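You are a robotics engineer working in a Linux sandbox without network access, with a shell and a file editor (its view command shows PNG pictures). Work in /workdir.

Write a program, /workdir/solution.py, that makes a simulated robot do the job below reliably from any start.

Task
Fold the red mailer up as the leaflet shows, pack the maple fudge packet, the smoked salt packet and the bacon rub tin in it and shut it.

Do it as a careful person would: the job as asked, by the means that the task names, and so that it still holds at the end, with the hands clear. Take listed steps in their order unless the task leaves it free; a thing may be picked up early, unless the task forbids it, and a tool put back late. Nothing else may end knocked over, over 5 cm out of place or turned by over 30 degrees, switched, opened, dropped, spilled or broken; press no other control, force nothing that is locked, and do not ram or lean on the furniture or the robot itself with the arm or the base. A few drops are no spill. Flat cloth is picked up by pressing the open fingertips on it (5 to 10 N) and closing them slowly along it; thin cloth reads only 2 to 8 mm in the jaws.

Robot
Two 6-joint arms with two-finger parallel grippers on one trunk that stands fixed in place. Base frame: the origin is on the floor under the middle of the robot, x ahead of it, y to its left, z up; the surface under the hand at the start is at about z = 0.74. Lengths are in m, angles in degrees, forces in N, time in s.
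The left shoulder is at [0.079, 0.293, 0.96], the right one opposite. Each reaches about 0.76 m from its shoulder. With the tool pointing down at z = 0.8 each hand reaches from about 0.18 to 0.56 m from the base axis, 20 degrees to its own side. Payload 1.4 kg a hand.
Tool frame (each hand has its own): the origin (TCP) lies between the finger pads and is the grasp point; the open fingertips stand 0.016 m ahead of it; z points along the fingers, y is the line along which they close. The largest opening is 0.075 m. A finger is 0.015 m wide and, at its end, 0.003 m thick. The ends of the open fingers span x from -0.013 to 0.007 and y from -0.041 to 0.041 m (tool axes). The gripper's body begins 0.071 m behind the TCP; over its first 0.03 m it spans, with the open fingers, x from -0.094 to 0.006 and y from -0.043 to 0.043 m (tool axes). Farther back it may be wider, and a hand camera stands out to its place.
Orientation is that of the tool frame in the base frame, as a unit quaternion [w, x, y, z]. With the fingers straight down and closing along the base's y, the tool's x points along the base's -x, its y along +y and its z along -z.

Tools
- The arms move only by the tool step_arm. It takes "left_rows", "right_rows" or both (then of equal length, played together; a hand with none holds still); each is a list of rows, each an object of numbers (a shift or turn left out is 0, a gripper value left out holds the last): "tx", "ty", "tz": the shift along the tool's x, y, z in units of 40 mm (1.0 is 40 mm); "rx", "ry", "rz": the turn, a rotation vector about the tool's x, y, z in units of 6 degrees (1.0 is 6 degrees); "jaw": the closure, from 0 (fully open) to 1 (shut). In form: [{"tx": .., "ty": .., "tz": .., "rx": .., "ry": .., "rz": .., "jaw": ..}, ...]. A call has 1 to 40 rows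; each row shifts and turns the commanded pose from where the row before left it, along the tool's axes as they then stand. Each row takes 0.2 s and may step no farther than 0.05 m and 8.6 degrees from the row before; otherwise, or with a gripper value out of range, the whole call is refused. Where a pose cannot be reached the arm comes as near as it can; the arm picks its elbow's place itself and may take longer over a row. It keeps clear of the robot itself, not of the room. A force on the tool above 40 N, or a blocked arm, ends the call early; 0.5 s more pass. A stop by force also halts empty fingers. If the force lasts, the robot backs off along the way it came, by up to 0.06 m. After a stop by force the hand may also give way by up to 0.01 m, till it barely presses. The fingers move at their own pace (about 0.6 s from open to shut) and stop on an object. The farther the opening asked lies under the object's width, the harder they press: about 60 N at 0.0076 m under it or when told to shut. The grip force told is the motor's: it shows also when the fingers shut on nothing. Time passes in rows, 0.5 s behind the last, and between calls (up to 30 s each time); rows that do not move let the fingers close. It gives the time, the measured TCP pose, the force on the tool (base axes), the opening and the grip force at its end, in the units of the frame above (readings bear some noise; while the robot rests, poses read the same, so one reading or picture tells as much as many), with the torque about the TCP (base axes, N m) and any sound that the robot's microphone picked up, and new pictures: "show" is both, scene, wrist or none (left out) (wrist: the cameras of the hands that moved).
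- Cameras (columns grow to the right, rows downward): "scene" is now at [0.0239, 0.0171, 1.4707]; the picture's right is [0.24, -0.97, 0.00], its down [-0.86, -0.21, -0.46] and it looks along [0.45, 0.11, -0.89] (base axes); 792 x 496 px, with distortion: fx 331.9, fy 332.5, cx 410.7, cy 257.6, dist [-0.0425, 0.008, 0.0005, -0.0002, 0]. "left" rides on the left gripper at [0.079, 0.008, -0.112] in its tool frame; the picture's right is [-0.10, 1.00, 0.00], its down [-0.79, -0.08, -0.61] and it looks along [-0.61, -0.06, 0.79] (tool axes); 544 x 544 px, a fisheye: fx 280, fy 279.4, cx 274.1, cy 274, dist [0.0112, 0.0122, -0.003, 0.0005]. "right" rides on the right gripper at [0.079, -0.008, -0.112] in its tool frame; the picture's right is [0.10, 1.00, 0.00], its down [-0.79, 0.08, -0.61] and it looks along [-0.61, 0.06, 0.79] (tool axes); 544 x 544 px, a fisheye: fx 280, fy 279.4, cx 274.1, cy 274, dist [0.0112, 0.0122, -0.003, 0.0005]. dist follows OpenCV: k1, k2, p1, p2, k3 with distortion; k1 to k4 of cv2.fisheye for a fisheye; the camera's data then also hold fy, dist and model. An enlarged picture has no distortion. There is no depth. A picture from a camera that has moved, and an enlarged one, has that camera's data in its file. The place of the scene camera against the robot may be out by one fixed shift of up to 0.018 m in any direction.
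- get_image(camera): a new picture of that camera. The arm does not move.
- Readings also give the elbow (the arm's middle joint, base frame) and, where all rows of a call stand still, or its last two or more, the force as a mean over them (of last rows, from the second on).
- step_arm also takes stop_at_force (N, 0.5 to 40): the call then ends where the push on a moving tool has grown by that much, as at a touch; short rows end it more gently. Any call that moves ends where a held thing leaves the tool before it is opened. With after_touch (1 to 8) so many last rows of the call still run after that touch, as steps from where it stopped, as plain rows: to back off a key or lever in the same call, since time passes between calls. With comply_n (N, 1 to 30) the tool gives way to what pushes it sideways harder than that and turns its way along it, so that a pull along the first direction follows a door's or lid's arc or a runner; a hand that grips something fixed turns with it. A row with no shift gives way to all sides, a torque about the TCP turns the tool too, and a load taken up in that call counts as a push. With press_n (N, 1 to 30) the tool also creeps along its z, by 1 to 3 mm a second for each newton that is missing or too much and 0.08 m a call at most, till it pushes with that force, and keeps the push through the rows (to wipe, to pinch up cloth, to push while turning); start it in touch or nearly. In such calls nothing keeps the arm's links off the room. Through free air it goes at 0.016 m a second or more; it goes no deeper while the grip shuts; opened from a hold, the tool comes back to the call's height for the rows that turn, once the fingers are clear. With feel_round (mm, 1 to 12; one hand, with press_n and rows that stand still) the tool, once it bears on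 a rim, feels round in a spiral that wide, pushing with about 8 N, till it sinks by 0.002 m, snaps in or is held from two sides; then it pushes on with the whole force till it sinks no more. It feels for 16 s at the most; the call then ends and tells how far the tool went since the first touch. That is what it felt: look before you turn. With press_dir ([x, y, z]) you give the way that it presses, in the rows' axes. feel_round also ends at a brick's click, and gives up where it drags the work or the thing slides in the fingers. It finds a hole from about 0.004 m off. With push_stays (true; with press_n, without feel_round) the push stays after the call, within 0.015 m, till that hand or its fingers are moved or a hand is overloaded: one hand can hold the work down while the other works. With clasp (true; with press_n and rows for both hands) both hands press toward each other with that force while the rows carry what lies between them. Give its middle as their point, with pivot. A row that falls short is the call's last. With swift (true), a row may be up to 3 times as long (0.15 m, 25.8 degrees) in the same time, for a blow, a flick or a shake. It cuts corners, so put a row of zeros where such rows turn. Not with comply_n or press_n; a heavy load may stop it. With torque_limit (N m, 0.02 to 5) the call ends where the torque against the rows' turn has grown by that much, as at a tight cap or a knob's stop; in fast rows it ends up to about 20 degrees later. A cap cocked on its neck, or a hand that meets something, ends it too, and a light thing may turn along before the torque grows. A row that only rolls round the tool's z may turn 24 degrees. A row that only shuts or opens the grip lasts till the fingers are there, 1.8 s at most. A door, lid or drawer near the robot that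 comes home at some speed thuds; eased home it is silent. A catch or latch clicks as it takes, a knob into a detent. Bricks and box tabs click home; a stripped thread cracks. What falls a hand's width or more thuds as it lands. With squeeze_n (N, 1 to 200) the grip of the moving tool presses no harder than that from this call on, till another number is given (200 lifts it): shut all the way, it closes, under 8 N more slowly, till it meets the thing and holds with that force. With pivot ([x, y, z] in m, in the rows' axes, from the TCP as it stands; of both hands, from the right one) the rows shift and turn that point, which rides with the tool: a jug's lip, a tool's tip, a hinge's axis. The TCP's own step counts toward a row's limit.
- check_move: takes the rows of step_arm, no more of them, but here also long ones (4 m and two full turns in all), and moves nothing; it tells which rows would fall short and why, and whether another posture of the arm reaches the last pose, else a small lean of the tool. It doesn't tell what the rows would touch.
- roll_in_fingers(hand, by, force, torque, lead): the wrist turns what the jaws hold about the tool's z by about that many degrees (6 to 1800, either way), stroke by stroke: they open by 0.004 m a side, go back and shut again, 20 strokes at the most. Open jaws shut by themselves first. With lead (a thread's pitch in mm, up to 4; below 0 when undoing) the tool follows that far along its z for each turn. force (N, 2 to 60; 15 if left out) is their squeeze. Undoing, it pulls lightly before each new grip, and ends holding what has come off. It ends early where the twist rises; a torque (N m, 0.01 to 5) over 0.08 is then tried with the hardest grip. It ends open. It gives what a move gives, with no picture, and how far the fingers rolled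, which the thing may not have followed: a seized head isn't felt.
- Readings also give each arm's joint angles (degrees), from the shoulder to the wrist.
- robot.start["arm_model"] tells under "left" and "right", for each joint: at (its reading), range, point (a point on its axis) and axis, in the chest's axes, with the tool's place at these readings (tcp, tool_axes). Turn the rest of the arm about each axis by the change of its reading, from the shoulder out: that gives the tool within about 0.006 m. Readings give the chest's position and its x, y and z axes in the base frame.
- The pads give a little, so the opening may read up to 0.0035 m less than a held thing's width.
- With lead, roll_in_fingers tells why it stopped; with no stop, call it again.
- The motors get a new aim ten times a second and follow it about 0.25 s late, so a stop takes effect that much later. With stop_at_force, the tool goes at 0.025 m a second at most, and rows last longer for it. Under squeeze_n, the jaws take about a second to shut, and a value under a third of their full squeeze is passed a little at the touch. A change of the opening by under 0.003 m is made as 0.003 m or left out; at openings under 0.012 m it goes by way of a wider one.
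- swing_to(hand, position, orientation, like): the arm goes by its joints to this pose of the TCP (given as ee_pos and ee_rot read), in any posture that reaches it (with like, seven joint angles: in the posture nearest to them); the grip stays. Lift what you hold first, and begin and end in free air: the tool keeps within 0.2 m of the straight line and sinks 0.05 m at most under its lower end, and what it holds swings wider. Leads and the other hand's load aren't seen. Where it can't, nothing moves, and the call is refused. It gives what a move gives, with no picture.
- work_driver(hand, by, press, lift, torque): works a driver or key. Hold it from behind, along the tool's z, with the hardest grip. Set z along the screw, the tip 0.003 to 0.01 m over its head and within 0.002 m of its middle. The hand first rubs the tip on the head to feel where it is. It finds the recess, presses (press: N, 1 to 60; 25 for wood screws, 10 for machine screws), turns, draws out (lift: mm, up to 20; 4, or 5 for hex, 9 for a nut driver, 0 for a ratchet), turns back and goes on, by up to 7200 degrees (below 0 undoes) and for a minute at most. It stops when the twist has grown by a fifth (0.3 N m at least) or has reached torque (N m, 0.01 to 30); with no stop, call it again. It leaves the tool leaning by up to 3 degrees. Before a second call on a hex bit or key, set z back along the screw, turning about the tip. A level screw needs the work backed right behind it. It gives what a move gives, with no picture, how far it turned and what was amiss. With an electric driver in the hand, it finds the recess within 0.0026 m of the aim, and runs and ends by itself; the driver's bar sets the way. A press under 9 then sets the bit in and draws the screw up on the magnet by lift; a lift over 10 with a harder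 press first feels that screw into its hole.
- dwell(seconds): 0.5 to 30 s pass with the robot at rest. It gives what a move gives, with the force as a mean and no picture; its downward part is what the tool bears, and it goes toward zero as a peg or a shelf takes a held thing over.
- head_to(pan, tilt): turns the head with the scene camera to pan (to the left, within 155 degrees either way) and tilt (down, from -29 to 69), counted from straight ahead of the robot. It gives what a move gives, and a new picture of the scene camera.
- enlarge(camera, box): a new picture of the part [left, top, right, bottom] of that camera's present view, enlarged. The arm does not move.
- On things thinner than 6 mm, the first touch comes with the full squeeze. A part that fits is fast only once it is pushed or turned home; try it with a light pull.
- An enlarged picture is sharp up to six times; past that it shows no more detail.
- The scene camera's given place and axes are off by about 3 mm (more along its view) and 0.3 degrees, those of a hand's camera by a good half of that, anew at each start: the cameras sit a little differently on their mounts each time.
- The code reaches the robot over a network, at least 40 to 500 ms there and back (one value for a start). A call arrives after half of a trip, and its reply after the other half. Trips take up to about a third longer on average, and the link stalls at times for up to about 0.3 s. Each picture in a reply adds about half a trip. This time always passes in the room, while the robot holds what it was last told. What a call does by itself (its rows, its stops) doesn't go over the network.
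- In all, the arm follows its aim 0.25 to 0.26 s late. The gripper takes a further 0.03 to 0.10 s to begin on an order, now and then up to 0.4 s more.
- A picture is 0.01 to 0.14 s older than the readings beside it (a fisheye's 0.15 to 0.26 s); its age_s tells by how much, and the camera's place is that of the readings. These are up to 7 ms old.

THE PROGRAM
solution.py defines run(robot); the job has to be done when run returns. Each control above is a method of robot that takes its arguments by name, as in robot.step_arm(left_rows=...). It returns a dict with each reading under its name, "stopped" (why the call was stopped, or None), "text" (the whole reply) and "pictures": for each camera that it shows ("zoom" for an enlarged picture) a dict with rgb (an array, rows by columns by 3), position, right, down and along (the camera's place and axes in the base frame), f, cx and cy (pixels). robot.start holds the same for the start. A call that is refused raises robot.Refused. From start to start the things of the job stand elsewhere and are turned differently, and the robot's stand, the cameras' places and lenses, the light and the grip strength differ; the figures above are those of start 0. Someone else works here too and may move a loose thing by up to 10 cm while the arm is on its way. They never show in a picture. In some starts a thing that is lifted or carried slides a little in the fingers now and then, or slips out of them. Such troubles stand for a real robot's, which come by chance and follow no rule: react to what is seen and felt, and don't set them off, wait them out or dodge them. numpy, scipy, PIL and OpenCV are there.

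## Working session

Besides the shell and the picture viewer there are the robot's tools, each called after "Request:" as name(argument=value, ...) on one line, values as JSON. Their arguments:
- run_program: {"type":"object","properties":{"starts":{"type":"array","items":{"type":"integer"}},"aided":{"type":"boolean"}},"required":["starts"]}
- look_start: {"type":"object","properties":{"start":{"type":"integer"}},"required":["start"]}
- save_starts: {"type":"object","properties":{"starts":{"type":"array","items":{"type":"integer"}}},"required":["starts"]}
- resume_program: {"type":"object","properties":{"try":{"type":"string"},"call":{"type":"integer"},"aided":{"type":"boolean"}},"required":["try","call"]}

Start 0 reads:
clock: 0.0
left_ee_pos: [0.3569, 0.1726, 0.9509]
left_ee_rot: [0.006, 0.007, 1.0, 0.004]
left_contact_force: [0.6, 0.1, -0.7]
left_wrist_torque: [0.03, -0.01, -0.01]
left_width: 0.075
left_grip_force: 0.0
left_joint angles: [20.9, 20.0, 0.0, 87.4, 72.1, 90.7, 20.1]
left_elbow: [0.1629, 0.261, 1.208]
right_ee_pos: [0.3588, -0.1611, 0.9495]
right_ee_rot: [-0.002, -0.005, 1.0, 0.005]
right_contact_force: [-0.1, 0.0, 0.4]
right_wrist_torque: [-0.02, 0.0, -0.01]
right_width: 0.075
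right_grip_force: 0.0
right_joint angles: [21.8, 21.8, 0.0, 85.5, 72.7, 89.4, 21.2]
right_elbow: [0.169, -0.256, 1.205]
chest position: [-0.0001, -0.0002, 0.96]
chest axes: [[1.0, 0.0, 0.0], [0.0, 1.0, 0.0], [0.0, 0.0, 1.0]]
head pan, tilt: [13.8, 62.5]
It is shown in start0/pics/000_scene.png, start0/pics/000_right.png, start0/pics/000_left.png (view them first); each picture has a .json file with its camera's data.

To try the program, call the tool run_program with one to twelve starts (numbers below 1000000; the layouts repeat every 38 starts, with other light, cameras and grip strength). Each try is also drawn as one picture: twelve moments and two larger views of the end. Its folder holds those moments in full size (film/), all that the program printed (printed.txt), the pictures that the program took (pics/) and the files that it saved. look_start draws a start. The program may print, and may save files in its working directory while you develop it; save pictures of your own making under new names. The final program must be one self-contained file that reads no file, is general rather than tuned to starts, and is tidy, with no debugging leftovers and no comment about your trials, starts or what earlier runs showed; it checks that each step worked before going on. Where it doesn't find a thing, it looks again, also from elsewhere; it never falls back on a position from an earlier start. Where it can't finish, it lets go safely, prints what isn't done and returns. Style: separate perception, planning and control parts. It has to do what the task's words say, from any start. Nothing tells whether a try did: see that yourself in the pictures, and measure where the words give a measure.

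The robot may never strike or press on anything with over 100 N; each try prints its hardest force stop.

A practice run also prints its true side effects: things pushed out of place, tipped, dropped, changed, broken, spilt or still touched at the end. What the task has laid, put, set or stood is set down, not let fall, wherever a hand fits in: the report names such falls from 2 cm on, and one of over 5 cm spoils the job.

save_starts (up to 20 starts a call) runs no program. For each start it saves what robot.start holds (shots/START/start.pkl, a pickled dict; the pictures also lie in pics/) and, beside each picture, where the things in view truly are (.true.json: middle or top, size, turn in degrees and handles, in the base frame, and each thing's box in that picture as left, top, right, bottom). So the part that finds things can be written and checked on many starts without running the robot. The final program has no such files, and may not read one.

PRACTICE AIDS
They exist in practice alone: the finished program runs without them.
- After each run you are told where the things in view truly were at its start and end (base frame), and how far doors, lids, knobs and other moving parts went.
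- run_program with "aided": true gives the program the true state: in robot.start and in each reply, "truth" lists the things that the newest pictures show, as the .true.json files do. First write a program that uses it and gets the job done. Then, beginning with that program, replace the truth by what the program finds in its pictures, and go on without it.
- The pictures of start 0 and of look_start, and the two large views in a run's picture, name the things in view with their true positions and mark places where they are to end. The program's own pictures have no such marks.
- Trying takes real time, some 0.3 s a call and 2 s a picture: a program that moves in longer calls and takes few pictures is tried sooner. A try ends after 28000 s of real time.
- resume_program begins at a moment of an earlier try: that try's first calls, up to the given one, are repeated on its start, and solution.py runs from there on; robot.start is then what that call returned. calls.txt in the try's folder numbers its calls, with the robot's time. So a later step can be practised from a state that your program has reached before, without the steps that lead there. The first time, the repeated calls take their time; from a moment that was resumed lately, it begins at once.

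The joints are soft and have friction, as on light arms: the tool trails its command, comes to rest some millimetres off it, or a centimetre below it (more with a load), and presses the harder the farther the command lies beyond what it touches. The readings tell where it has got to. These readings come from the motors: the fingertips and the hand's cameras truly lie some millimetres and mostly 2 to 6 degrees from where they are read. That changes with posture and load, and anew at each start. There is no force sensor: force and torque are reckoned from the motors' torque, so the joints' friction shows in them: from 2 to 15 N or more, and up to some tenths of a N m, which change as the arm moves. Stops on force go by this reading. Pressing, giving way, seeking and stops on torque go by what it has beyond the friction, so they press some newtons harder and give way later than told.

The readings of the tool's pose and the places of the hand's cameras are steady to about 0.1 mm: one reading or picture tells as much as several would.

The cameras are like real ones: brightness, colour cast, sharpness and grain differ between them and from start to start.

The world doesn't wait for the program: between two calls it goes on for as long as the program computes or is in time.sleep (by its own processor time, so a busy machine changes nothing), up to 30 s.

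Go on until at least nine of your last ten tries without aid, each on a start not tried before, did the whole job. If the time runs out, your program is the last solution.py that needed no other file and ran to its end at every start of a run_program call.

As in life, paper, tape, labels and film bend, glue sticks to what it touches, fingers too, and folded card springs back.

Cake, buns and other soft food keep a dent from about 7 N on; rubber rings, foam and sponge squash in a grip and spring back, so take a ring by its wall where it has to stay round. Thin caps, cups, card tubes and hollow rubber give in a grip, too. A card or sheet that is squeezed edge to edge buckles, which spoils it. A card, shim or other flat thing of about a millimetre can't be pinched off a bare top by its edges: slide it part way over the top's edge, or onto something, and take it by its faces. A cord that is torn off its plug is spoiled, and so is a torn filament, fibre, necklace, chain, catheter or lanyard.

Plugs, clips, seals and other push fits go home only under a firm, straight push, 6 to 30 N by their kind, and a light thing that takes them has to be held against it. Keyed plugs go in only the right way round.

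```bash
cd /workdir; ls -laR . | head -50; cat start0/pics/*.json; nproc; free -g; python3 -V; pip list 2>/dev/null | head -50
```

```text
.:
total 16
drwxr-xr-x  4 agent agent 4096 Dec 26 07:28 .
drwxr-xr-x 22 root  root  4096 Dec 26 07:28 ..
drwxr-xr-x  2 agent agent 4096 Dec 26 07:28 pics
drwxr-xr-x  3 agent agent 4096 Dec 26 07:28 start0

./pics:
total 8
drwxr-xr-x 2 agent agent 4096 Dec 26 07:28 .
drwxr-xr-x 4 agent agent 4096 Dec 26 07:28 ..

./start0:
total 12
drwxr-xr-x 3 agent agent 4096 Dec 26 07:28 .
drwxr-xr-x 4 agent agent 4096 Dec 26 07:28 ..
drwxr-xr-x 2 agent agent 4096 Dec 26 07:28 pics

./start0/pics:
total 1368
drwxr-xr-x 2 agent agent   4096 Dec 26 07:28 .
drwxr-xr-x 3 agent agent   4096 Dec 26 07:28 ..
-rw-r--r-- 1 agent agent    274 Jan  1  1970 000_left.json
-rw-r--r-- 1 agent agent 449445 Jan  1  1970 000_left.png
-rw-r--r-- 1 agent agent    273 Jan  1  1970 000_right.json
-rw-r--r-- 1 agent agent 344828 Jan  1  1970 000_right.png
-rw-r--r-- 1 agent agent    275 Jan  1  1970 000_scene.json
-rw-r--r-- 1 agent agent 581440 Jan  1  1970 000_scene.png
{"position": [0.2763, 0.1795, 1.0624], "right": [0.1103, 0.9938, 0.0099], "down": [0.7782, -0.0925, 0.6212], "along": [0.6183, -0.0608, -0.7836], "f": 280.0, "cx": 274.1, "cy": 274.0, "fy": 279.4, "dist": [0.0112, 0.0122, -0.003, 0.0005], "model": "fisheye", "age_s": 0.189}{"position": [0.2805, -0.1699, 1.0627], "right": [-0.1087, 0.994, 0.0108], "down": [0.7879, 0.0795, 0.6106], "along": [0.6062, 0.0749, -0.7918], "f": 280.0, "cx": 274.1, "cy": 274.0, "fy": 279.4, "dist": [0.0112, 0.0122, -0.003, 0.0005], "model": "fisheye", "age_s": 0.214}{"position": [0.0239, 0.0171, 1.4707], "right": [0.2378, -0.9713, 0.0], "down": [-0.8618, -0.211, -0.4614], "along": [0.4481, 0.1097, -0.8872], "f": 331.9, "cx": 410.7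, "cy": 257.6, "fy": 332.5, "dist": [-0.0425, 0.008, 0.0005, -0.0002, 0], "model": "radial", "age_s": 0.027}2
               total        used        free      shared  buff/cache   available
Mem:               3           0           3           0           0           3
Swap:              0           0           0
Python 3.13.15
```

View /workdir/start0/pics/000_scene.png

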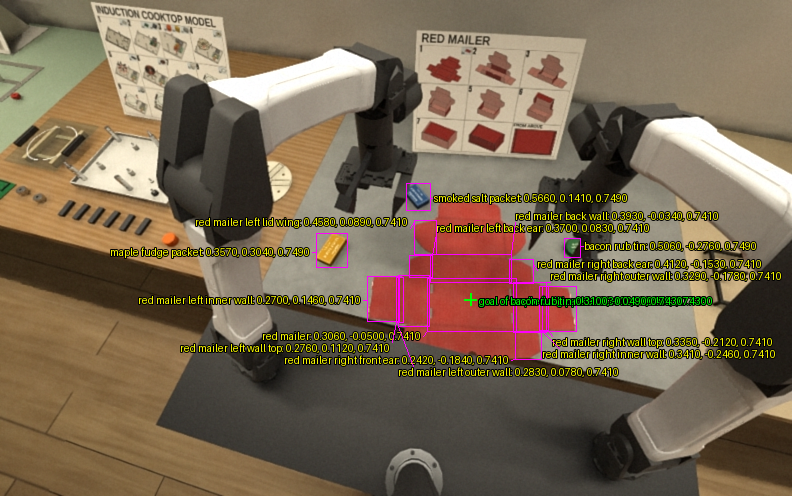

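View /workdir/start0/pics/000_right.png

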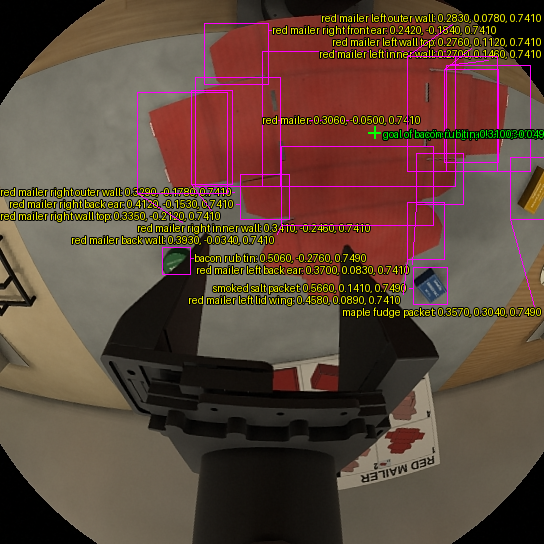

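View /workdir/start0/pics/000_left.png

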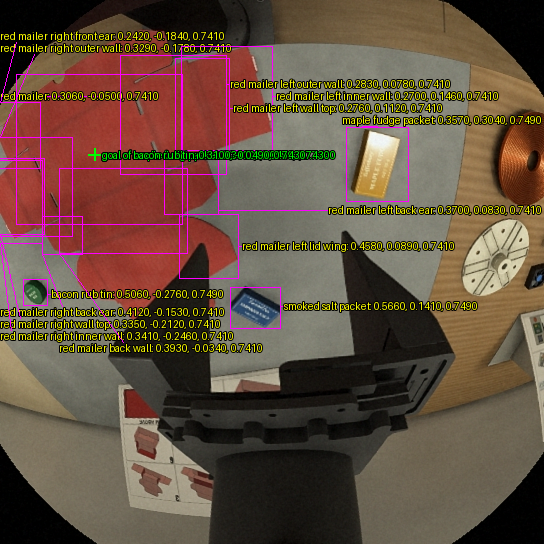

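Request:
save_starts(starts=[0,1,2,3,4,5,6,7,8,9,10,11,12,13,14,15,16,17,18,19])

```text
shots/0: start.pkl, pics/000_scene.true.json, pics/000_right.true.json, pics/000_left.true.json
shots/1: start.pkl, pics/000_scene.true.json, pics/000_right.true.json, pics/000_left.true.json
shots/2: start.pkl, pics/000_scene.true.json, pics/000_right.true.json, pics/000_left.true.json
shots/3: start.pkl, pics/000_scene.true.json, pics/000_right.true.json, pics/000_left.true.json
shots/4: start.pkl, pics/000_scene.true.json, pics/000_right.true.json, pics/000_left.true.json
shots/5: start.pkl, pics/000_scene.true.json, pics/000_right.true.json, pics/000_left.true.json
shots/6: start.pkl, pics/000_scene.true.json, pics/000_right.true.json, pics/000_left.true.json
shots/7: start.pkl, pics/000_scene.true.json, pics/000_right.true.json, pics/000_left.true.json
shots/8: start.pkl, pics/000_scene.true.json, pics/000_right.true.json, pics/000_left.true.json
shots/9: start.pkl, pics/000_scene.true.json, pics/000_right.true.json, pics/000_left.true.json
shots/10: start.pkl, pics/000_scene.true.json, pics/000_right.true.json, pics/000_left.true.json
shots/11: start.pkl, pics/000_scene.true.json, pics/000_right.true.json, pics/000_left.true.json
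shots/12: start.pkl, pics/000_scene.true.json, pics/000_right.true.json, pics/000_left.true.json
shots/13: start.pkl, pics/000_scene.true.json, pics/000_right.true.json, pics/000_left.true.json
shots/14: start.pkl, pics/000_scene.true.json, pics/000_right.true.json, pics/000_left.true.json
shots/15: start.pkl, pics/000_scene.true.json, pics/000_right.true.json, pics/000_left.true.json
shots/16: start.pkl, pics/000_scene.true.json, pics/000_right.true.json, pics/000_left.true.json
shots/17: start.pkl, pics/000_scene.true.json, pics/000_right.true.json, pics/000_left.true.json
shots/18: start.pkl, pics/000_scene.true.json, pics/000_right.true.json, pics/000_left.true.json
shots/19: start.pkl, pics/000_scene.true.json, pics/000_right.true.json, pics/000_left.true.json
```

```bash
cd /workdir; ls shots shots/0 shots/0/pics; cat shots/0/pics/*scene*.true.json
```

```text
shots:
0
1
10
11
12
13
14
15
16
17
18
19
2
3
4
5
6
7
8
9

shots/0:
pics
start.pkl

shots/0/pics:
000_left.json
000_left.png
000_left.true.json
000_right.json
000_right.png
000_right.true.json
000_scene.json
000_scene.png
000_scene.true.json
{"time_s": 0.0, "things": [{"name": "red mailer", "centre": [0.306, -0.05, 0.741], "size": [0.196, 0.113, 0.003], "yaw": -80.0, "tilt": 0, "foot_top_z": [0.74, 0.743], "box": [427, 278, 516, 331]}, {"name": "maple fudge packet", "centre": [0.357, 0.304, 0.749], "size": [0.078, 0.04, 0.018], "yaw": 168.0, "tilt": 0, "foot_top_z": [0.74, 0.758], "box": [316, 233, 347, 267]}, {"name": "red mailer inside", "top": [0.31, -0.049, 0.743], "size": [0.152, 0.086], "yaw": -80.0}, {"name": "smoked salt packet", "centre": [0.566, 0.141, 0.749], "size": [0.066, 0.04, 0.018], "yaw": 49.0, "tilt": 0, "foot_top_z": [0.74, 0.758], "box": [406, 183, 430, 210]}, {"name": "bacon rub tin", "centre":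 [0.506, -0.276, 0.749], "size": [0.049, 0.049, 0.018], "yaw": 109.0, "tilt": 0, "foot_top_z": [0.74, 0.758], "box": [564, 238, 580, 257]}, {"name": "red mailer right outer wall", "centre": [0.329, -0.178, 0.741], "moves": "turns", "axis": [-0.98, -0.18, 0.0], "pivot": [0.323, -0.147, 0.741], "now": -0.0, "shut_open": [90.0, 0.0], "box": [513, 282, 546, 332]}, {"name": "red mailer right back ear", "centre": [0.412, -0.153, 0.741], "handles": [[0.412, -0.173, 0.741]], "moves": "turns", "axis": [-0.98, -0.18, 0.0], "pivot": [0.41, -0.128, 0.741], "now": 0.0, "shut_open": [90.0, 0.0], "box": [509, 259, 533, 283]}, {"name": "red mailer right wall top", "centre": [0.335, -0.212, 0.741], "moves": "turns", "axis": [-0.98, -0.18, 0.0], "pivot": [0.334, -0.209, 0.741], "now": 0.0, "shut_open": [90.0, 0.0], "box": [539, 286, 548, 330]}, {"name": "red mailer right inner wall", "centre": [0.341, -0.246, 0.741], "handles": [[0.345, -0.269, 0.741]], "moves": "turns", "axis": [-0.98, -0.18, 0.0], "pivot": [0.336, -0.216, 0.741], "now": 0.0, "shut_open": [90.0, 0.0], "box": [542, 286, 576, 331]}, {"name": "red mailer left inner wall", "centre": [0.27, 0.146, 0.741], "handles": [[0.266, 0.169, 0.741]], "moves": "turns", "axis": [0.98, 0.18, 0.0], "pivot": [0.276, 0.115, 0.741], "now": 0.0, "shut_open": [90.0, 0.0], "box": [367, 276, 399, 321]}, {"name": "red mailer left back ear", "centre": [0.37, 0.083, 0.741], "handles": [[0.362, 0.102, 0.741]], "moves": "turns", "axis": [0.98, 0.18, 0.0], "pivot": [0.376, 0.059, 0.741], "now": 0.0, "shut_open": [90.0, 0.0], "box": [409, 255, 432, 277]}, {"name": "red mailer left wall top", "centre": [0.276, 0.112, 0.741], "moves": "turns", "axis": [0.98, 0.18, 0.0], "pivot": [0.277, 0.109, 0.741], "now": 0.0, "shut_open": [90.0, 0.0], "box": [396, 277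, 403, 322]}, {"name": "red mailer right front ear", "centre": [0.242, -0.184, 0.741], "handles": [[0.249, -0.202, 0.741]], "moves": "turns", "axis": [-0.98, -0.18, 0.0], "pivot": [0.235, -0.159, 0.741], "now": -0.0, "shut_open": [90.0, 0.0], "box": [515, 331, 541, 359]}, {"name": "red mailer back wall", "centre": [0.393, -0.034, 0.741], "moves": "turns", "axis": [0.18, -0.98, 0.0], "pivot": [0.361, -0.04, 0.741], "now": -0.0, "shut_open": [90.0, 0.0], "box": [430, 254, 511, 282]}, {"name": "red mailer left outer wall", "centre": [0.283, 0.078, 0.741], "moves": "turns", "axis": [0.98, 0.18, 0.0], "pivot": [0.288, 0.047, 0.741], "now": -0.0, "shut_open": [90.0, 0.0], "box": [398, 275, 429, 326]}, {"name": "red mailer left lid wing", "centre": [0.458, 0.089, 0.741], "handles": [[0.465, 0.114, 0.741]], "moves": "turns", "axis": [0.98, 0.18, 0.0], "pivot": [0.46, 0.066, 0.741], "now": 0.0, "shut_open": [90.0, 0.0], "box": [414, 220, 436, 254]}]}
```

Request:
save_starts(starts=[20,21,22,23,24,25,26,27,28,29,30,31,32,33,34,35,36,37])

```text
shots/20: start.pkl, pics/000_scene.true.json, pics/000_right.true.json, pics/000_left.true.json
shots/21: start.pkl, pics/000_scene.true.json, pics/000_right.true.json, pics/000_left.true.json
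shots/22: start.pkl, pics/000_scene.true.json, pics/000_right.true.json, pics/000_left.true.json
shots/23: start.pkl, pics/000_scene.true.json, pics/000_right.true.json, pics/000_left.true.json
shots/24: start.pkl, pics/000_scene.true.json, pics/000_right.true.json, pics/000_left.true.json
shots/25: start.pkl, pics/000_scene.true.json, pics/000_right.true.json, pics/000_left.true.json
shots/26: start.pkl, pics/000_scene.true.json, pics/000_right.true.json, pics/000_left.true.json
shots/27: start.pkl, pics/000_scene.true.json, pics/000_right.true.json, pics/000_left.true.json
shots/28: start.pkl, pics/000_scene.true.json, pics/000_right.true.json, pics/000_left.true.json
shots/29: start.pkl, pics/000_scene.true.json, pics/000_right.true.json, pics/000_left.true.json
shots/30: start.pkl, pics/000_scene.true.json, pics/000_right.true.json, pics/000_left.true.json
shots/31: start.pkl, pics/000_scene.true.json, pics/000_right.true.json, pics/000_left.true.json
shots/32: start.pkl, pics/000_scene.true.json, pics/000_right.true.json, pics/000_left.true.json
shots/33: start.pkl, pics/000_scene.true.json, pics/000_right.true.json, pics/000_left.true.json
shots/34: start.pkl, pics/000_scene.true.json, pics/000_right.true.json, pics/000_left.true.json
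shots/35: start.pkl, pics/000_scene.true.json, pics/000_right.true.json, pics/000_left.true.json
shots/36: start.pkl, pics/000_scene.true.json, pics/000_right.true.json, pics/000_left.true.json
shots/37: start.pkl, pics/000_scene.true.json, pics/000_right.true.json, pics/000_left.true.json
```

```bash
cd /workdir; python3 -c "
import pickle,json,glob
s=pickle.load(open('shots/0/start.pkl','rb'))
for k,v in s.items():
    if k=='pictures':
        for c,p in v.items(): print(c,{a:(b if a!='rgb' else b.shape) for a,b in p.items()})
    else: print(k,repr(v))
th={}
for c in ['scene','left','right']:
    for t in json.load(open(f'shots/0/pics/000_{c}.true.json'))['things']: th[t['name']]=t
for t in th.values(): print(t)
"; python3 -c "import numpy,scipy,cv2,PIL;print(numpy.__version__,scipy.__version__,cv2.__version__)"; python3 -c "import matplotlib"; python3 -c "import mujoco"; python3 -c "import torch"; python3 -c "import sklearn"; which gcc g++
```

```text
stopped None
text 'clock: 0.0\nleft_ee_pos: [0.3569, 0.1726, 0.9509]\nleft_ee_rot: [0.006, 0.007, 1.0, 0.004]\nleft_contact_force: [0.6, 0.1, -0.7]\nleft_wrist_torque: [0.03, -0.01, -0.01]\nleft_width: 0.075\nleft_grip_force: 0.0\nleft_joint angles: [20.9, 20.0, 0.0, 87.4, 72.1, 90.7, 20.1]\nleft_elbow: [0.1629, 0.261, 1.208]\nright_ee_pos: [0.3588, -0.1611, 0.9495]\nright_ee_rot: [-0.002, -0.005, 1.0, 0.005]\nright_contact_force: [-0.1, 0.0, 0.4]\nright_wrist_torque: [-0.02, 0.0, -0.01]\nright_width: 0.075\nright_grip_force: 0.0\nright_joint angles: [21.8, 21.8, 0.0, 85.5, 72.7, 89.4, 21.2]\nright_elbow: [0.169, -0.256, 1.205]\nchest position: [-0.0001, -0.0002, 0.96]\nchest axes: [[1.0, 0.0, 0.0], [0.0, 1.0, 0.0], [0.0, 0.0, 1.0]]\nhead pan, tilt: [13.8, 62.5]'
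clock 0.0
left_ee_pos [0.3569, 0.1726, 0.9509]
left_ee_rot [0.006, 0.007, 1.0, 0.004]
left_contact_force [0.6, 0.1, -0.7]
left_wrist_torque [0.03, -0.01, -0.01]
left_width 0.075
left_grip_force 0.0
left_joint angles [20.9, 20.0, 0.0, 87.4, 72.1, 90.7, 20.1]
left_elbow [0.1629, 0.261, 1.208]
right_ee_pos [0.3588, -0.1611, 0.9495]
right_ee_rot [-0.002, -0.005, 1.0, 0.005]
right_contact_force [-0.1, 0.0, 0.4]
right_wrist_torque [-0.02, 0.0, -0.01]
right_width 0.075
right_grip_force 0.0
right_joint angles [21.8, 21.8, 0.0, 85.5, 72.7, 89.4, 21.2]
right_elbow [0.169, -0.256, 1.205]
chest position [-0.0001, -0.0002, 0.96]
chest axes [[1.0, 0.0, 0.0], [0.0, 1.0, 0.0], [0.0, 0.0, 1.0]]
head pan, tilt [13.8, 62.5]
scene {'position': array([0.0239, 0.0171, 1.4707]), 'right': array([ 0.2378, -0.9713,  0.    ]), 'down': array([-0.8618, -0.211 , -0.4614]), 'along': array([ 0.4481,  0.1097, -0.8872]), 'f': 331.9, 'cx': 410.7, 'cy': 257.6, 'fy': 332.5, 'dist': array([-0.0425,  0.008 ,  0.0005, -0.0002,  0.    ]), 'model': 'radial', 'age_s': 0.027, 'rgb': (496, 792, 3)}
right {'position': array([ 0.2805, -0.1699,  1.0627]), 'right': array([-0.1087,  0.994 ,  0.0108]), 'down': array([0.7879, 0.0795, 0.6106]), 'along': array([ 0.6062,  0.0749, -0.7918]), 'f': 280.0, 'cx': 274.1, 'cy': 274.0, 'fy': 279.4, 'dist': array([ 0.0112,  0.0122, -0.003 ,  0.0005]), 'model': 'fisheye', 'age_s': 0.214, 'rgb': (544, 544, 3)}
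left {'position': array([0.2763, 0.1795, 1.0624]), 'right': array([0.1103, 0.9938, 0.0099]), 'down': array([ 0.7782, -0.0925,  0.6212]), 'along': array([ 0.6183, -0.0608, -0.7836]), 'f': 280.0, 'cx': 274.1, 'cy': 274.0, 'fy': 279.4, 'dist': array([ 0.0112,  0.0122, -0.003 ,  0.0005]), 'model': 'fisheye', 'age_s': 0.189, 'rgb': (544, 544, 3)}
arm_model {'left': {'at': [20.88, 20.04, 0.0, 87.41, 72.06, 90.68, 20.13], 'range': [[-148.0, 173.0], [-88.0, 118.0], [0.0, 0.0], [2.0, 175.0], [-88.0, 88.0], [2.0, 178.0], [-118.0, 118.0]], 'point': [[0.06, 0.3, -0.0409], [0.0787, 0.2928, 0.0], [0.0787, 0.2928, 0.0], [0.1632, 0.2606, 0.248], [0.3984, 0.1709, 0.2318], [0.4359, 0.1566, 0.1581], [0.3994, 0.171, 0.1225]], 'axis': [[0.0, 0.0, -1.0], [0.3564, 0.9343, 0.0], [0.0, 0.0, 0.0], [0.3564, 0.9343, 0.0], [0.3564, 0.9343, 0.0], [0.9343, -0.3564, 0.0086], [-0.0122, -0.008, 0.9999]], 'slides': [False, False, False, False, False, False, False], 'tcp': [0.357, 0.1726, -0.009], 'tool_axes': [[-0.9998, 0.0131, -0.0121], [0.013, 0.9999, 0.0082], [0.0122, 0.008, -0.9999]]}, 'right': {'at': [21.85, 21.76, 0.0, 85.49, 72.69, 89.4, 21.21], 'range': [[-148.0, 173.0], [-88.0, 118.0], [0.0, 0.0], [2.0, 175.0], [-88.0, 88.0], [2.0, 178.0], [-118.0, 118.0]], 'point': [[0.06, -0.3, -0.0409], [0.0786, -0.2925, 0.0], [0.0786, -0.2925, 0.0], [0.1694, -0.2561, 0.2452], [0.4031, -0.1624, 0.2298], [0.4398, -0.1477, 0.1558], [0.4031, -0.162, 0.1205]], 'axis': [[0.0, 0.0, 1.0], [-0.3722, 0.9282, 0.0], [0.0, 0.0, 0.0], [-0.3722, 0.9282, 0.0], [-0.3722, 0.9282, 0.0], [-0.9282, -0.3722, -0.0009], [-0.0031, 0.0101, -0.9999]], 'slides': [False, False, False, False, False, False, False], 'tcp': [0.3587, -0.1612, -0.0104], 'tool_axes': [[-0.9999, -0.0112, 0.003], [-0.0111, 0.9999, 0.0101], [-0.0031, 0.0101, -0.9999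]]}}
{'name': 'red mailer', 'centre': [0.306, -0.05, 0.741], 'size': [0.196, 0.113, 0.003], 'yaw': -80.0, 'tilt': 0, 'foot_top_z': [0.74, 0.743], 'box': [262, 51, 455, 186]}
{'name': 'maple fudge packet', 'centre': [0.357, 0.304, 0.749], 'size': [0.078, 0.04, 0.018], 'yaw': 168.0, 'tilt': 0, 'foot_top_z': [0.74, 0.758], 'box': [510, 157, 559, 219]}
{'name': 'red mailer inside', 'top': [0.31, -0.049, 0.743], 'size': [0.152, 0.086], 'yaw': -80.0}
{'name': 'smoked salt packet', 'centre': [0.566, 0.141, 0.749], 'size': [0.066, 0.04, 0.018], 'yaw': 49.0, 'tilt': 0, 'foot_top_z': [0.74, 0.758], 'box': [413, 267, 447, 304]}
{'name': 'bacon rub tin', 'centre': [0.506, -0.276, 0.749], 'size': [0.049, 0.049, 0.018], 'yaw': 109.0, 'tilt': 0, 'foot_top_z': [0.74, 0.758], 'box': [162, 247, 190, 274]}
{'name': 'red mailer right outer wall', 'centre': [0.329, -0.178, 0.741], 'moves': 'turns', 'axis': [-0.98, -0.18, 0.0], 'pivot': [0.323, -0.147, 0.741], 'now': -0.0, 'shut_open': [90.0, 0.0], 'box': [195, 77, 280, 186]}
{'name': 'red mailer right back ear', 'centre': [0.412, -0.153, 0.741], 'handles': [[0.412, -0.173, 0.741]], 'moves': 'turns', 'axis': [-0.98, -0.18, 0.0], 'pivot': [0.41, -0.128, 0.741], 'now': 0.0, 'shut_open': [90.0, 0.0], 'box': [240, 174, 289, 219]}
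{'name': 'red mailer right wall top', 'centre': [0.335, -0.212, 0.741], 'moves': 'turns', 'axis': [-0.98, -0.18, 0.0], 'pivot': [0.334, -0.209, 0.741], 'now': 0.0, 'shut_open': [90.0, 0.0], 'box': [191, 90, 232, 184]}
{'name': 'red mailer right inner wall', 'centre': [0.341, -0.246, 0.741], 'handles': [[0.345, -0.269, 0.741]], 'moves': 'turns', 'axis': [-0.98, -0.18, 0.0], 'pivot': [0.336, -0.216, 0.741], 'now': 0.0, 'shut_open': [90.0, 0.0], 'box': [137, 92, 227, 193]}
{'name': 'red mailer left inner wall', 'centre': [0.27, 0.146, 0.741], 'handles': [[0.266, 0.169, 0.741]], 'moves': 'turns', 'axis': [0.98, 0.18, 0.0], 'pivot': [0.276, 0.115, 0.741], 'now': 0.0, 'shut_open': [90.0, 0.0], 'box': [446, 65, 530, 171]}
{'name': 'red mailer left back ear', 'centre': [0.37, 0.083, 0.741], 'handles': [[0.362, 0.102, 0.741]], 'moves': 'turns', 'axis': [0.98, 0.18, 0.0], 'pivot': [0.376, 0.059, 0.741], 'now': 0.0, 'shut_open': [90.0, 0.0], 'box': [416, 153, 463, 204]}
{'name': 'red mailer left wall top', 'centre': [0.276, 0.112, 0.741], 'moves': 'turns', 'axis': [0.98, 0.18, 0.0], 'pivot': [0.277, 0.109, 0.741], 'now': 0.0, 'shut_open': [90.0, 0.0], 'box': [444, 69, 498, 162]}
{'name': 'red mailer right front ear', 'centre': [0.242, -0.184, 0.741], 'handles': [[0.249, -0.202, 0.741]], 'moves': 'turns', 'axis': [-0.98, -0.18, 0.0], 'pivot': [0.235, -0.159, 0.741], 'now': -0.0, 'shut_open': [90.0, 0.0], 'box': [204, 23, 268, 84]}
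{'name': 'red mailer back wall', 'centre': [0.393, -0.034, 0.741], 'moves': 'turns', 'axis': [0.18, -0.98, 0.0], 'pivot': [0.361, -0.04, 0.741], 'now': -0.0, 'shut_open': [90.0, 0.0], 'box': [281, 146, 433, 225]}
{'name': 'red mailer left outer wall', 'centre': [0.283, 0.078, 0.741], 'moves': 'turns', 'axis': [0.98, 0.18, 0.0], 'pivot': [0.288, 0.047, 0.741], 'now': -0.0, 'shut_open': [90.0, 0.0], 'box': [407, 56, 497, 171]}
{'name': 'red mailer left lid wing', 'centre': [0.458, 0.089, 0.741], 'handles': [[0.465, 0.114, 0.741]], 'moves': 'turns', 'axis': [0.98, 0.18, 0.0], 'pivot': [0.46, 0.066, 0.741], 'now': 0.0, 'shut_open': [90.0, 0.0], 'box': [407, 202, 444, 259]}
2.3.5 1.16.1 4.12.0Traceback (most recent call last):
  File "<string>", line 1, in <module>
    import matplotlib
ModuleNotFoundError: No module named 'matplotlib'
Traceback (most recent call last):
  File "<string>", line 1, in <module>
    import torch
ModuleNotFoundError: No module named 'torch'
Traceback (most recent call last):
  File "<string>", line 1, in <module>
    import sklearn
ModuleNotFoundError: No module named 'sklearn'
which: no gcc in (/usr/local/sbin:/usr/local/bin:/usr/sbin:/usr/bin:/sbin:/bin)
which: no g++ in (/usr/local/sbin:/usr/local/bin:/usr/sbin:/usr/bin:/sbin:/bin)
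```

```bash
cd /workdir; mkdir -p dev view; cat > dev/summ.py <<'E'
import pickle,json,glob,numpy as np
for i in range(38):
    s=pickle.load(open(f'shots/{i}/start.pkl','rb'))
    th={}
    for c in ['scene','left','right']:
        for t in json.load(open(f'shots/{i}/pics/000_{c}.true.json'))['things']: th[t['name']]=t
    m=th.get('red mailer')
    print(i,s['head pan, tilt'],[ (n[:5],t['centre'][:3],t['size'],t['yaw']) for n,t in th.items() if 'size' in t and 'centre' in t], len(th))
E
python3 dev/summ.py
python3 -c "
import pickle,cv2,numpy as np
ims=[pickle.load(open(f'shots/{i}/start.pkl','rb'))['pictures']['scene']['rgb'] for i in range(6)]
cv2.imwrite('view/a.png',np.vstack([np.hstack(ims[i:i+2]) for i in (0,2,4)])[...,::-1])
"
```

```text
0 [13.8, 62.5] [('red m', [0.306, -0.05, 0.741], [0.196, 0.113, 0.003], -80.0), ('maple', [0.357, 0.304, 0.749], [0.078, 0.04, 0.018], 168.0), ('smoke', [0.566, 0.141, 0.749], [0.066, 0.04, 0.018], 49.0), ('bacon', [0.506, -0.276, 0.749], [0.049, 0.049, 0.018], 109.0)] 16
1 [3.7, 61.2] [('red m', [0.36, 0.038, 0.741], [0.196, 0.113, 0.003], -75.0), ('maple', [0.561, 0.239, 0.749], [0.078, 0.04, 0.018], -19.0), ('smoke', [0.3, 0.344, 0.749], [0.066, 0.04, 0.018], -52.0), ('bacon', [0.504, -0.29, 0.749], [0.049, 0.049, 0.018], -123.0)] 16
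2 [-5.9, 65.1] [('red m', [0.304, -0.14, 0.741], [0.196, 0.113, 0.003], -10.0), ('maple', [0.493, 0.182, 0.749], [0.078, 0.04, 0.018], 163.0), ('smoke', [0.289, 0.262, 0.749], [0.066, 0.04, 0.018], 85.0), ('bacon', [0.309, -0.41, 0.749], [0.049, 0.049, 0.018], -166.0)] 16
3 [-5.6, 67.7] [('red m', [0.26, -0.047, 0.741], [0.196, 0.113, 0.003], -101.0), ('maple', [0.466, 0.19, 0.749], [0.078, 0.04, 0.018], 156.0), ('smoke', [0.365, 0.312, 0.749], [0.066, 0.04, 0.018], 177.0), ('bacon', [0.388, -0.278, 0.749], [0.049, 0.049, 0.018], 92.0)] 16
4 [44.1, 55.3] [('red m', [0.46, 0.188, 0.741], [0.196, 0.113, 0.003], -157.0), ('maple', [0.468, 0.418, 0.749], [0.078, 0.04, 0.018], 5.0), ('smoke', [0.312, 0.341, 0.749], [0.066, 0.04, 0.018], -152.0), ('bacon', [0.336, -0.019, 0.749], [0.049, 0.049, 0.018], -12.0)] 16
5 [-10.4, 60.2] [('red m', [0.462, -0.094, 0.741], [0.196, 0.113, 0.003], -40.0), ('maple', [0.545, 0.315, 0.749], [0.078, 0.04, 0.018], 95.0), ('smoke', [0.419, 0.337, 0.749], [0.066, 0.04, 0.018], 54.0), ('bacon', [0.369, -0.47, 0.749], [0.049, 0.049, 0.018], 92.0), ('large', [0.329, -0.674, 0.746], [0.13, 0.13, 0.012], -90.0), ('pan s', [0.509, -0.681, 0.767], [0.151, 0.151, 0.054], -90.0)] 16
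6 [1.0, 60.3] [('red m', [0.499, 0.028, 0.741], [0.196, 0.113, 0.003], -142.0), ('maple', [0.579, 0.291, 0.749], [0.078, 0.04, 0.018], -173.0), ('smoke', [0.295, 0.283, 0.749], [0.066, 0.04, 0.018], -38.0), ('bacon', [0.48, -0.374, 0.749], [0.049, 0.049, 0.018], 175.0)] 16
7 [4.4, 59.6] [('red m', [0.418, 0.057, 0.741], [0.196, 0.113, 0.003], -155.0), ('maple', [0.381, 0.289, 0.749], [0.078, 0.04, 0.018], 1.0), ('smoke', [0.568, 0.286, 0.749], [0.066, 0.04, 0.018], 110.0), ('bacon', [0.342, -0.228, 0.749], [0.049, 0.049, 0.018], -18.0)] 16
8 [3.8, 49.2] [('red m', [0.445, -0.013, 0.741], [0.196, 0.113, 0.003], -60.0), ('maple', [0.403, 0.376, 0.749], [0.078, 0.04, 0.018], 154.0), ('smoke', [0.505, 0.308, 0.749], [0.066, 0.04, 0.018], 41.0), ('bacon', [0.464, -0.343, 0.749], [0.049, 0.049, 0.018], 1.0), ('large', [0.379, -0.624, 0.746], [0.13, 0.13, 0.012], -90.0)] 16
9 [16.1, 67.7] [('red m', [0.462, 0.016, 0.741], [0.196, 0.113, 0.003], -105.0), ('maple', [0.426, 0.316, 0.749], [0.078, 0.04, 0.018], -6.0), ('smoke', [0.605, 0.333, 0.749], [0.066, 0.04, 0.018], -91.0), ('bacon', [0.471, -0.324, 0.749], [0.049, 0.049, 0.018], 26.0)] 16
10 [17.4, 63.4] [('red m', [0.429, 0.05, 0.741], [0.196, 0.113, 0.003], -148.0), ('maple', [0.338, 0.253, 0.749], [0.078, 0.04, 0.018], 8.0), ('smoke', [0.411, 0.378, 0.749], [0.066, 0.04, 0.018], 162.0), ('bacon', [0.225, -0.164, 0.749], [0.049, 0.049, 0.018], 2.0)] 16
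11 [8.3, 63.4] [('red m', [0.364, 0.038, 0.741], [0.196, 0.113, 0.003], -152.0), ('maple', [0.644, 0.078, 0.749], [0.078, 0.04, 0.018], 46.0), ('smoke', [0.545, 0.285, 0.749], [0.066, 0.04, 0.018], 72.0), ('bacon', [0.229, -0.168, 0.749], [0.049, 0.049, 0.018], 146.0)] 16
12 [-12.7, 62.3] [('red m', [0.437, -0.101, 0.741], [0.196, 0.113, 0.003], -96.0), ('maple', [0.44, 0.291, 0.749], [0.078, 0.04, 0.018], 114.0), ('smoke', [0.522, 0.195, 0.749], [0.066, 0.04, 0.018], 81.0), ('bacon', [0.529, -0.405, 0.749], [0.049, 0.049, 0.018], -78.0)] 16
13 [17.1, 63.3] [('red m', [0.443, 0.012, 0.741], [0.196, 0.113, 0.003], -8.0), ('maple', [0.216, 0.249, 0.749], [0.078, 0.04, 0.018], -173.0), ('smoke', [0.234, 0.37, 0.749], [0.066, 0.04, 0.018], -137.0), ('bacon', [0.471, -0.278, 0.749], [0.049, 0.049, 0.018], 58.0)] 16
14 [14.5, 57.8] [('red m', [0.508, 0.035, 0.741], [0.196, 0.113, 0.003], -34.0), ('maple', [0.469, 0.472, 0.749], [0.078, 0.04, 0.018], -137.0), ('smoke', [0.55, 0.351, 0.749], [0.066, 0.04, 0.018], 114.0), ('bacon', [0.51, -0.265, 0.749], [0.049, 0.049, 0.018], -5.0)] 16
15 [-3.6, 65.9] [('red m', [0.317, -0.002, 0.741], [0.196, 0.113, 0.003], -111.0), ('maple', [0.486, 0.214, 0.749], [0.078, 0.04, 0.018], -91.0), ('smoke', [0.411, 0.319, 0.749], [0.066, 0.04, 0.018], 114.0), ('bacon', [0.314, -0.3, 0.749], [0.049, 0.049, 0.018], -145.0), ('coppe', [0.279, 0.569, 0.757], [0.148, 0.148, 0.007], -90.0), ('coil ', [0.279, 0.569, 0.747], [0.092, 0.11, 0.014], -90.0), ('coil ', [0.464, 0.569, 0.752], [0.16, 0.16, 0.025], -78.0)] 16
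16 [-4.1, 63.1] [('red m', [0.334, -0.032, 0.741], [0.196, 0.113, 0.003], -116.0), ('maple', [0.53, 0.225, 0.749], [0.078, 0.04, 0.018], 24.0), ('smoke', [0.351, 0.261, 0.749], [0.066, 0.04, 0.018], -154.0), ('bacon', [0.522, -0.379, 0.749], [0.049, 0.049, 0.018], 151.0)] 16
17 [11.3, 48.2] [('red m', [0.456, 0.002, 0.741], [0.196, 0.113, 0.003], -93.0), ('maple', [0.568, 0.217, 0.749], [0.078, 0.04, 0.018], 133.0), ('smoke', [0.448, 0.338, 0.749], [0.066, 0.04, 0.018], -59.0), ('bacon', [0.681, -0.278, 0.749], [0.049, 0.049, 0.018], 152.0)] 16
18 [0.0, 64.0] [('red m', [0.379, -0.074, 0.741], [0.196, 0.113, 0.003], -49.0), ('maple', [0.342, 0.262, 0.749], [0.078, 0.04, 0.018], -160.0), ('smoke', [0.44, 0.361, 0.749], [0.066, 0.04, 0.018], -150.0), ('bacon', [0.433, -0.345, 0.749], [0.049, 0.049, 0.018], 49.0)] 16
19 [8.2, 61.9] [('red m', [0.332, 0.019, 0.741], [0.196, 0.113, 0.003], -75.0), ('maple', [0.489, 0.308, 0.749], [0.078, 0.04, 0.018], -33.0), ('smoke', [0.237, 0.378, 0.749], [0.066, 0.04, 0.018], 104.0), ('bacon', [0.297, -0.361, 0.749], [0.049, 0.049, 0.018], 33.0)] 16
20 [4.2, 59.7] [('red m', [0.453, -0.147, 0.741], [0.196, 0.113, 0.003], -95.0), ('maple', [0.394, 0.273, 0.749], [0.078, 0.04, 0.018], 131.0), ('smoke', [0.532, 0.248, 0.749], [0.066, 0.04, 0.018], -171.0), ('bacon', [0.684, -0.41, 0.749], [0.049, 0.049, 0.018], -57.0)] 16
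21 [3.0, 65.7] [('red m', [0.301, 0.177, 0.741], [0.196, 0.113, 0.003], -122.0), ('maple', [0.222, 0.35, 0.749], [0.078, 0.04, 0.018], -48.0), ('smoke', [0.313, 0.433, 0.749], [0.066, 0.04, 0.018], 101.0), ('bacon', [0.334, -0.225, 0.749], [0.049, 0.049, 0.018], 19.0)] 16
22 [6.3, 64.9] [('red m', [0.437, 0.035, 0.741], [0.196, 0.113, 0.003], -103.0), ('maple', [0.291, 0.266, 0.749], [0.078, 0.04, 0.018], 17.0), ('smoke', [0.39, 0.316, 0.749], [0.066, 0.04, 0.018], -140.0), ('bacon', [0.286, -0.276, 0.749], [0.049, 0.049, 0.018], 146.0)] 16
23 [7.1, 59.9] [('red m', [0.473, 0.15, 0.741], [0.196, 0.113, 0.003], 107.0), ('maple', [0.324, 0.314, 0.749], [0.078, 0.04, 0.018], 89.0), ('smoke', [0.539, 0.372, 0.749], [0.066, 0.04, 0.018], -14.0), ('bacon', [0.477, -0.145, 0.749], [0.049, 0.049, 0.018], -41.0)] 16
24 [-13.3, 61.9] [('red m', [0.359, -0.07, 0.741], [0.196, 0.113, 0.003], -105.0), ('maple', [0.315, 0.212, 0.749], [0.078, 0.04, 0.018], -29.0), ('smoke', [0.547, 0.28, 0.749], [0.066, 0.04, 0.018], -88.0), ('bacon', [0.451, -0.329, 0.749], [0.049, 0.049, 0.018], 58.0), ('coppe', [0.279, 0.569, 0.757], [0.148, 0.148, 0.007], -90.0), ('coil ', [0.279, 0.569, 0.747], [0.092, 0.11, 0.014], -90.0), ('coil ', [0.464, 0.569, 0.752], [0.16, 0.16, 0.025], -78.0)] 16
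25 [-17.1, 64.3] [('red m', [0.452, -0.05, 0.741], [0.196, 0.113, 0.003], -95.0), ('maple', [0.732, 0.203, 0.749], [0.078, 0.04, 0.018], 123.0), ('smoke', [0.537, 0.264, 0.749], [0.066, 0.04, 0.018], 95.0), ('bacon', [0.619, -0.305, 0.749], [0.049, 0.049, 0.018], 127.0), ('coppe', [0.429, 0.619, 0.757], [0.148, 0.148, 0.007], -90.0), ('coil ', [0.429, 0.619, 0.747], [0.092, 0.11, 0.014], -90.0)] 16
26 [9.6, 64.1] [('red m', [0.317, -0.031, 0.741], [0.196, 0.113, 0.003], -106.0), ('maple', [0.515, 0.182, 0.749], [0.078, 0.04, 0.018], 62.0), ('smoke', [0.341, 0.303, 0.749], [0.066, 0.04, 0.018], 11.0), ('bacon', [0.546, -0.244, 0.749], [0.049, 0.049, 0.018], 82.0)] 16
27 [14.4, 63.5] [('red m', [0.427, -0.018, 0.741], [0.196, 0.113, 0.003], -126.0), ('maple', [0.353, 0.253, 0.749], [0.078, 0.04, 0.018], -68.0), ('smoke', [0.368, 0.363, 0.749], [0.066, 0.04, 0.018], -163.0), ('bacon', [0.424, -0.246, 0.749], [0.049, 0.049, 0.018], 144.0)] 16
28 [19.8, 62.0] [('red m', [0.381, 0.172, 0.741], [0.196, 0.113, 0.003], -102.0), ('maple', [0.426, 0.437, 0.749], [0.078, 0.04, 0.018], 9.0), ('smoke', [0.227, 0.345, 0.749], [0.066, 0.04, 0.018], 52.0), ('bacon', [0.32, -0.311, 0.749], [0.049, 0.049, 0.018], 60.0)] 16
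29 [-4.5, 64.9] [('red m', [0.392, -0.039, 0.742], [0.196, 0.113, 0.003], -98.0), ('maple', [0.499, 0.243, 0.749], [0.078, 0.04, 0.018], -135.0), ('smoke', [0.251, 0.134, 0.749], [0.066, 0.04, 0.018], -158.0), ('bacon', [0.313, -0.333, 0.749], [0.049, 0.049, 0.018], -151.0)] 16
30 [-2.6, 63.5] [('red m', [0.34, 0.01, 0.741], [0.196, 0.113, 0.003], -165.0), ('maple', [0.41, 0.182, 0.749], [0.078, 0.04, 0.018], 19.0), ('smoke', [0.31, 0.228, 0.749], [0.066, 0.04, 0.018], 86.0), ('bacon', [0.281, -0.386, 0.749], [0.049, 0.049, 0.018], -48.0)] 16
31 [4.7, 58.0] [('red m', [0.506, -0.077, 0.741], [0.196, 0.113, 0.003], 22.0), ('maple', [0.524, 0.459, 0.749], [0.078, 0.04, 0.018], -155.0), ('smoke', [0.365, 0.344, 0.749], [0.066, 0.04, 0.018], 49.0), ('bacon', [0.553, -0.264, 0.749], [0.049, 0.049, 0.018], -114.0), ('large', [0.379, -0.574, 0.746], [0.13, 0.13, 0.012], -90.0), ('pan s', [0.559, -0.581, 0.767], [0.151, 0.151, 0.054], -90.0)] 16
32 [-7.5, 54.1] [('red m', [0.349, -0.097, 0.741], [0.196, 0.113, 0.003], -82.0), ('maple', [0.483, 0.086, 0.749], [0.078, 0.04, 0.018], -172.0), ('smoke', [0.604, 0.186, 0.749], [0.066, 0.04, 0.018], -141.0), ('bacon', [0.37, -0.419, 0.749], [0.049, 0.049, 0.018], -3.0), ('coppe', [0.279, 0.519, 0.757], [0.148, 0.148, 0.007], -90.0), ('coil ', [0.279, 0.519, 0.747], [0.092, 0.11, 0.014], -90.0), ('coil ', [0.464, 0.519, 0.752], [0.16, 0.16, 0.025], -78.0)] 16
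33 [11.7, 58.1] [('red m', [0.29, 0.03, 0.741], [0.196, 0.113, 0.003], -28.0), ('maple', [0.298, 0.349, 0.749], [0.078, 0.04, 0.018], -15.0), ('smoke', [0.442, 0.374, 0.749], [0.066, 0.04, 0.018], 152.0), ('bacon', [0.234, -0.137, 0.749], [0.049, 0.049, 0.018], -131.0)] 16
34 [6.5, 58.4] [('red m', [0.429, -0.013, 0.741], [0.196, 0.113, 0.003], -76.0), ('maple', [0.623, 0.214, 0.749], [0.078, 0.04, 0.018], -144.0), ('smoke', [0.537, 0.332, 0.749], [0.066, 0.04, 0.018], 117.0), ('bacon', [0.362, -0.271, 0.749], [0.049, 0.049, 0.018], -15.0)] 16
35 [-9.9, 62.1] [('red m', [0.419, -0.194, 0.741], [0.196, 0.113, 0.003], -1.0), ('maple', [0.411, 0.318, 0.749], [0.078, 0.04, 0.018], 11.0), ('smoke', [0.363, 0.155, 0.749], [0.066, 0.04, 0.018], -20.0), ('bacon', [0.334, -0.456, 0.749], [0.049, 0.049, 0.018], 98.0)] 16
36 [12.6, 63.8] [('red m', [0.348, 0.005, 0.741], [0.196, 0.113, 0.003], -111.0), ('maple', [0.404, 0.346, 0.749], [0.078, 0.04, 0.018], 92.0), ('smoke', [0.508, 0.18, 0.749], [0.066, 0.04, 0.018], -87.0), ('bacon', [0.641, -0.259, 0.749], [0.049, 0.049, 0.018], 8.0)] 16
37 [10.9, 50.2] [('red m', [0.403, 0.134, 0.741], [0.196, 0.113, 0.003], -114.0), ('maple', [0.622, 0.246, 0.749], [0.078, 0.04, 0.018], 94.0), ('smoke', [0.339, 0.459, 0.749], [0.066, 0.04, 0.018], 170.0), ('bacon', [0.376, -0.125, 0.749], [0.049, 0.049, 0.018], -42.0)] 16
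```

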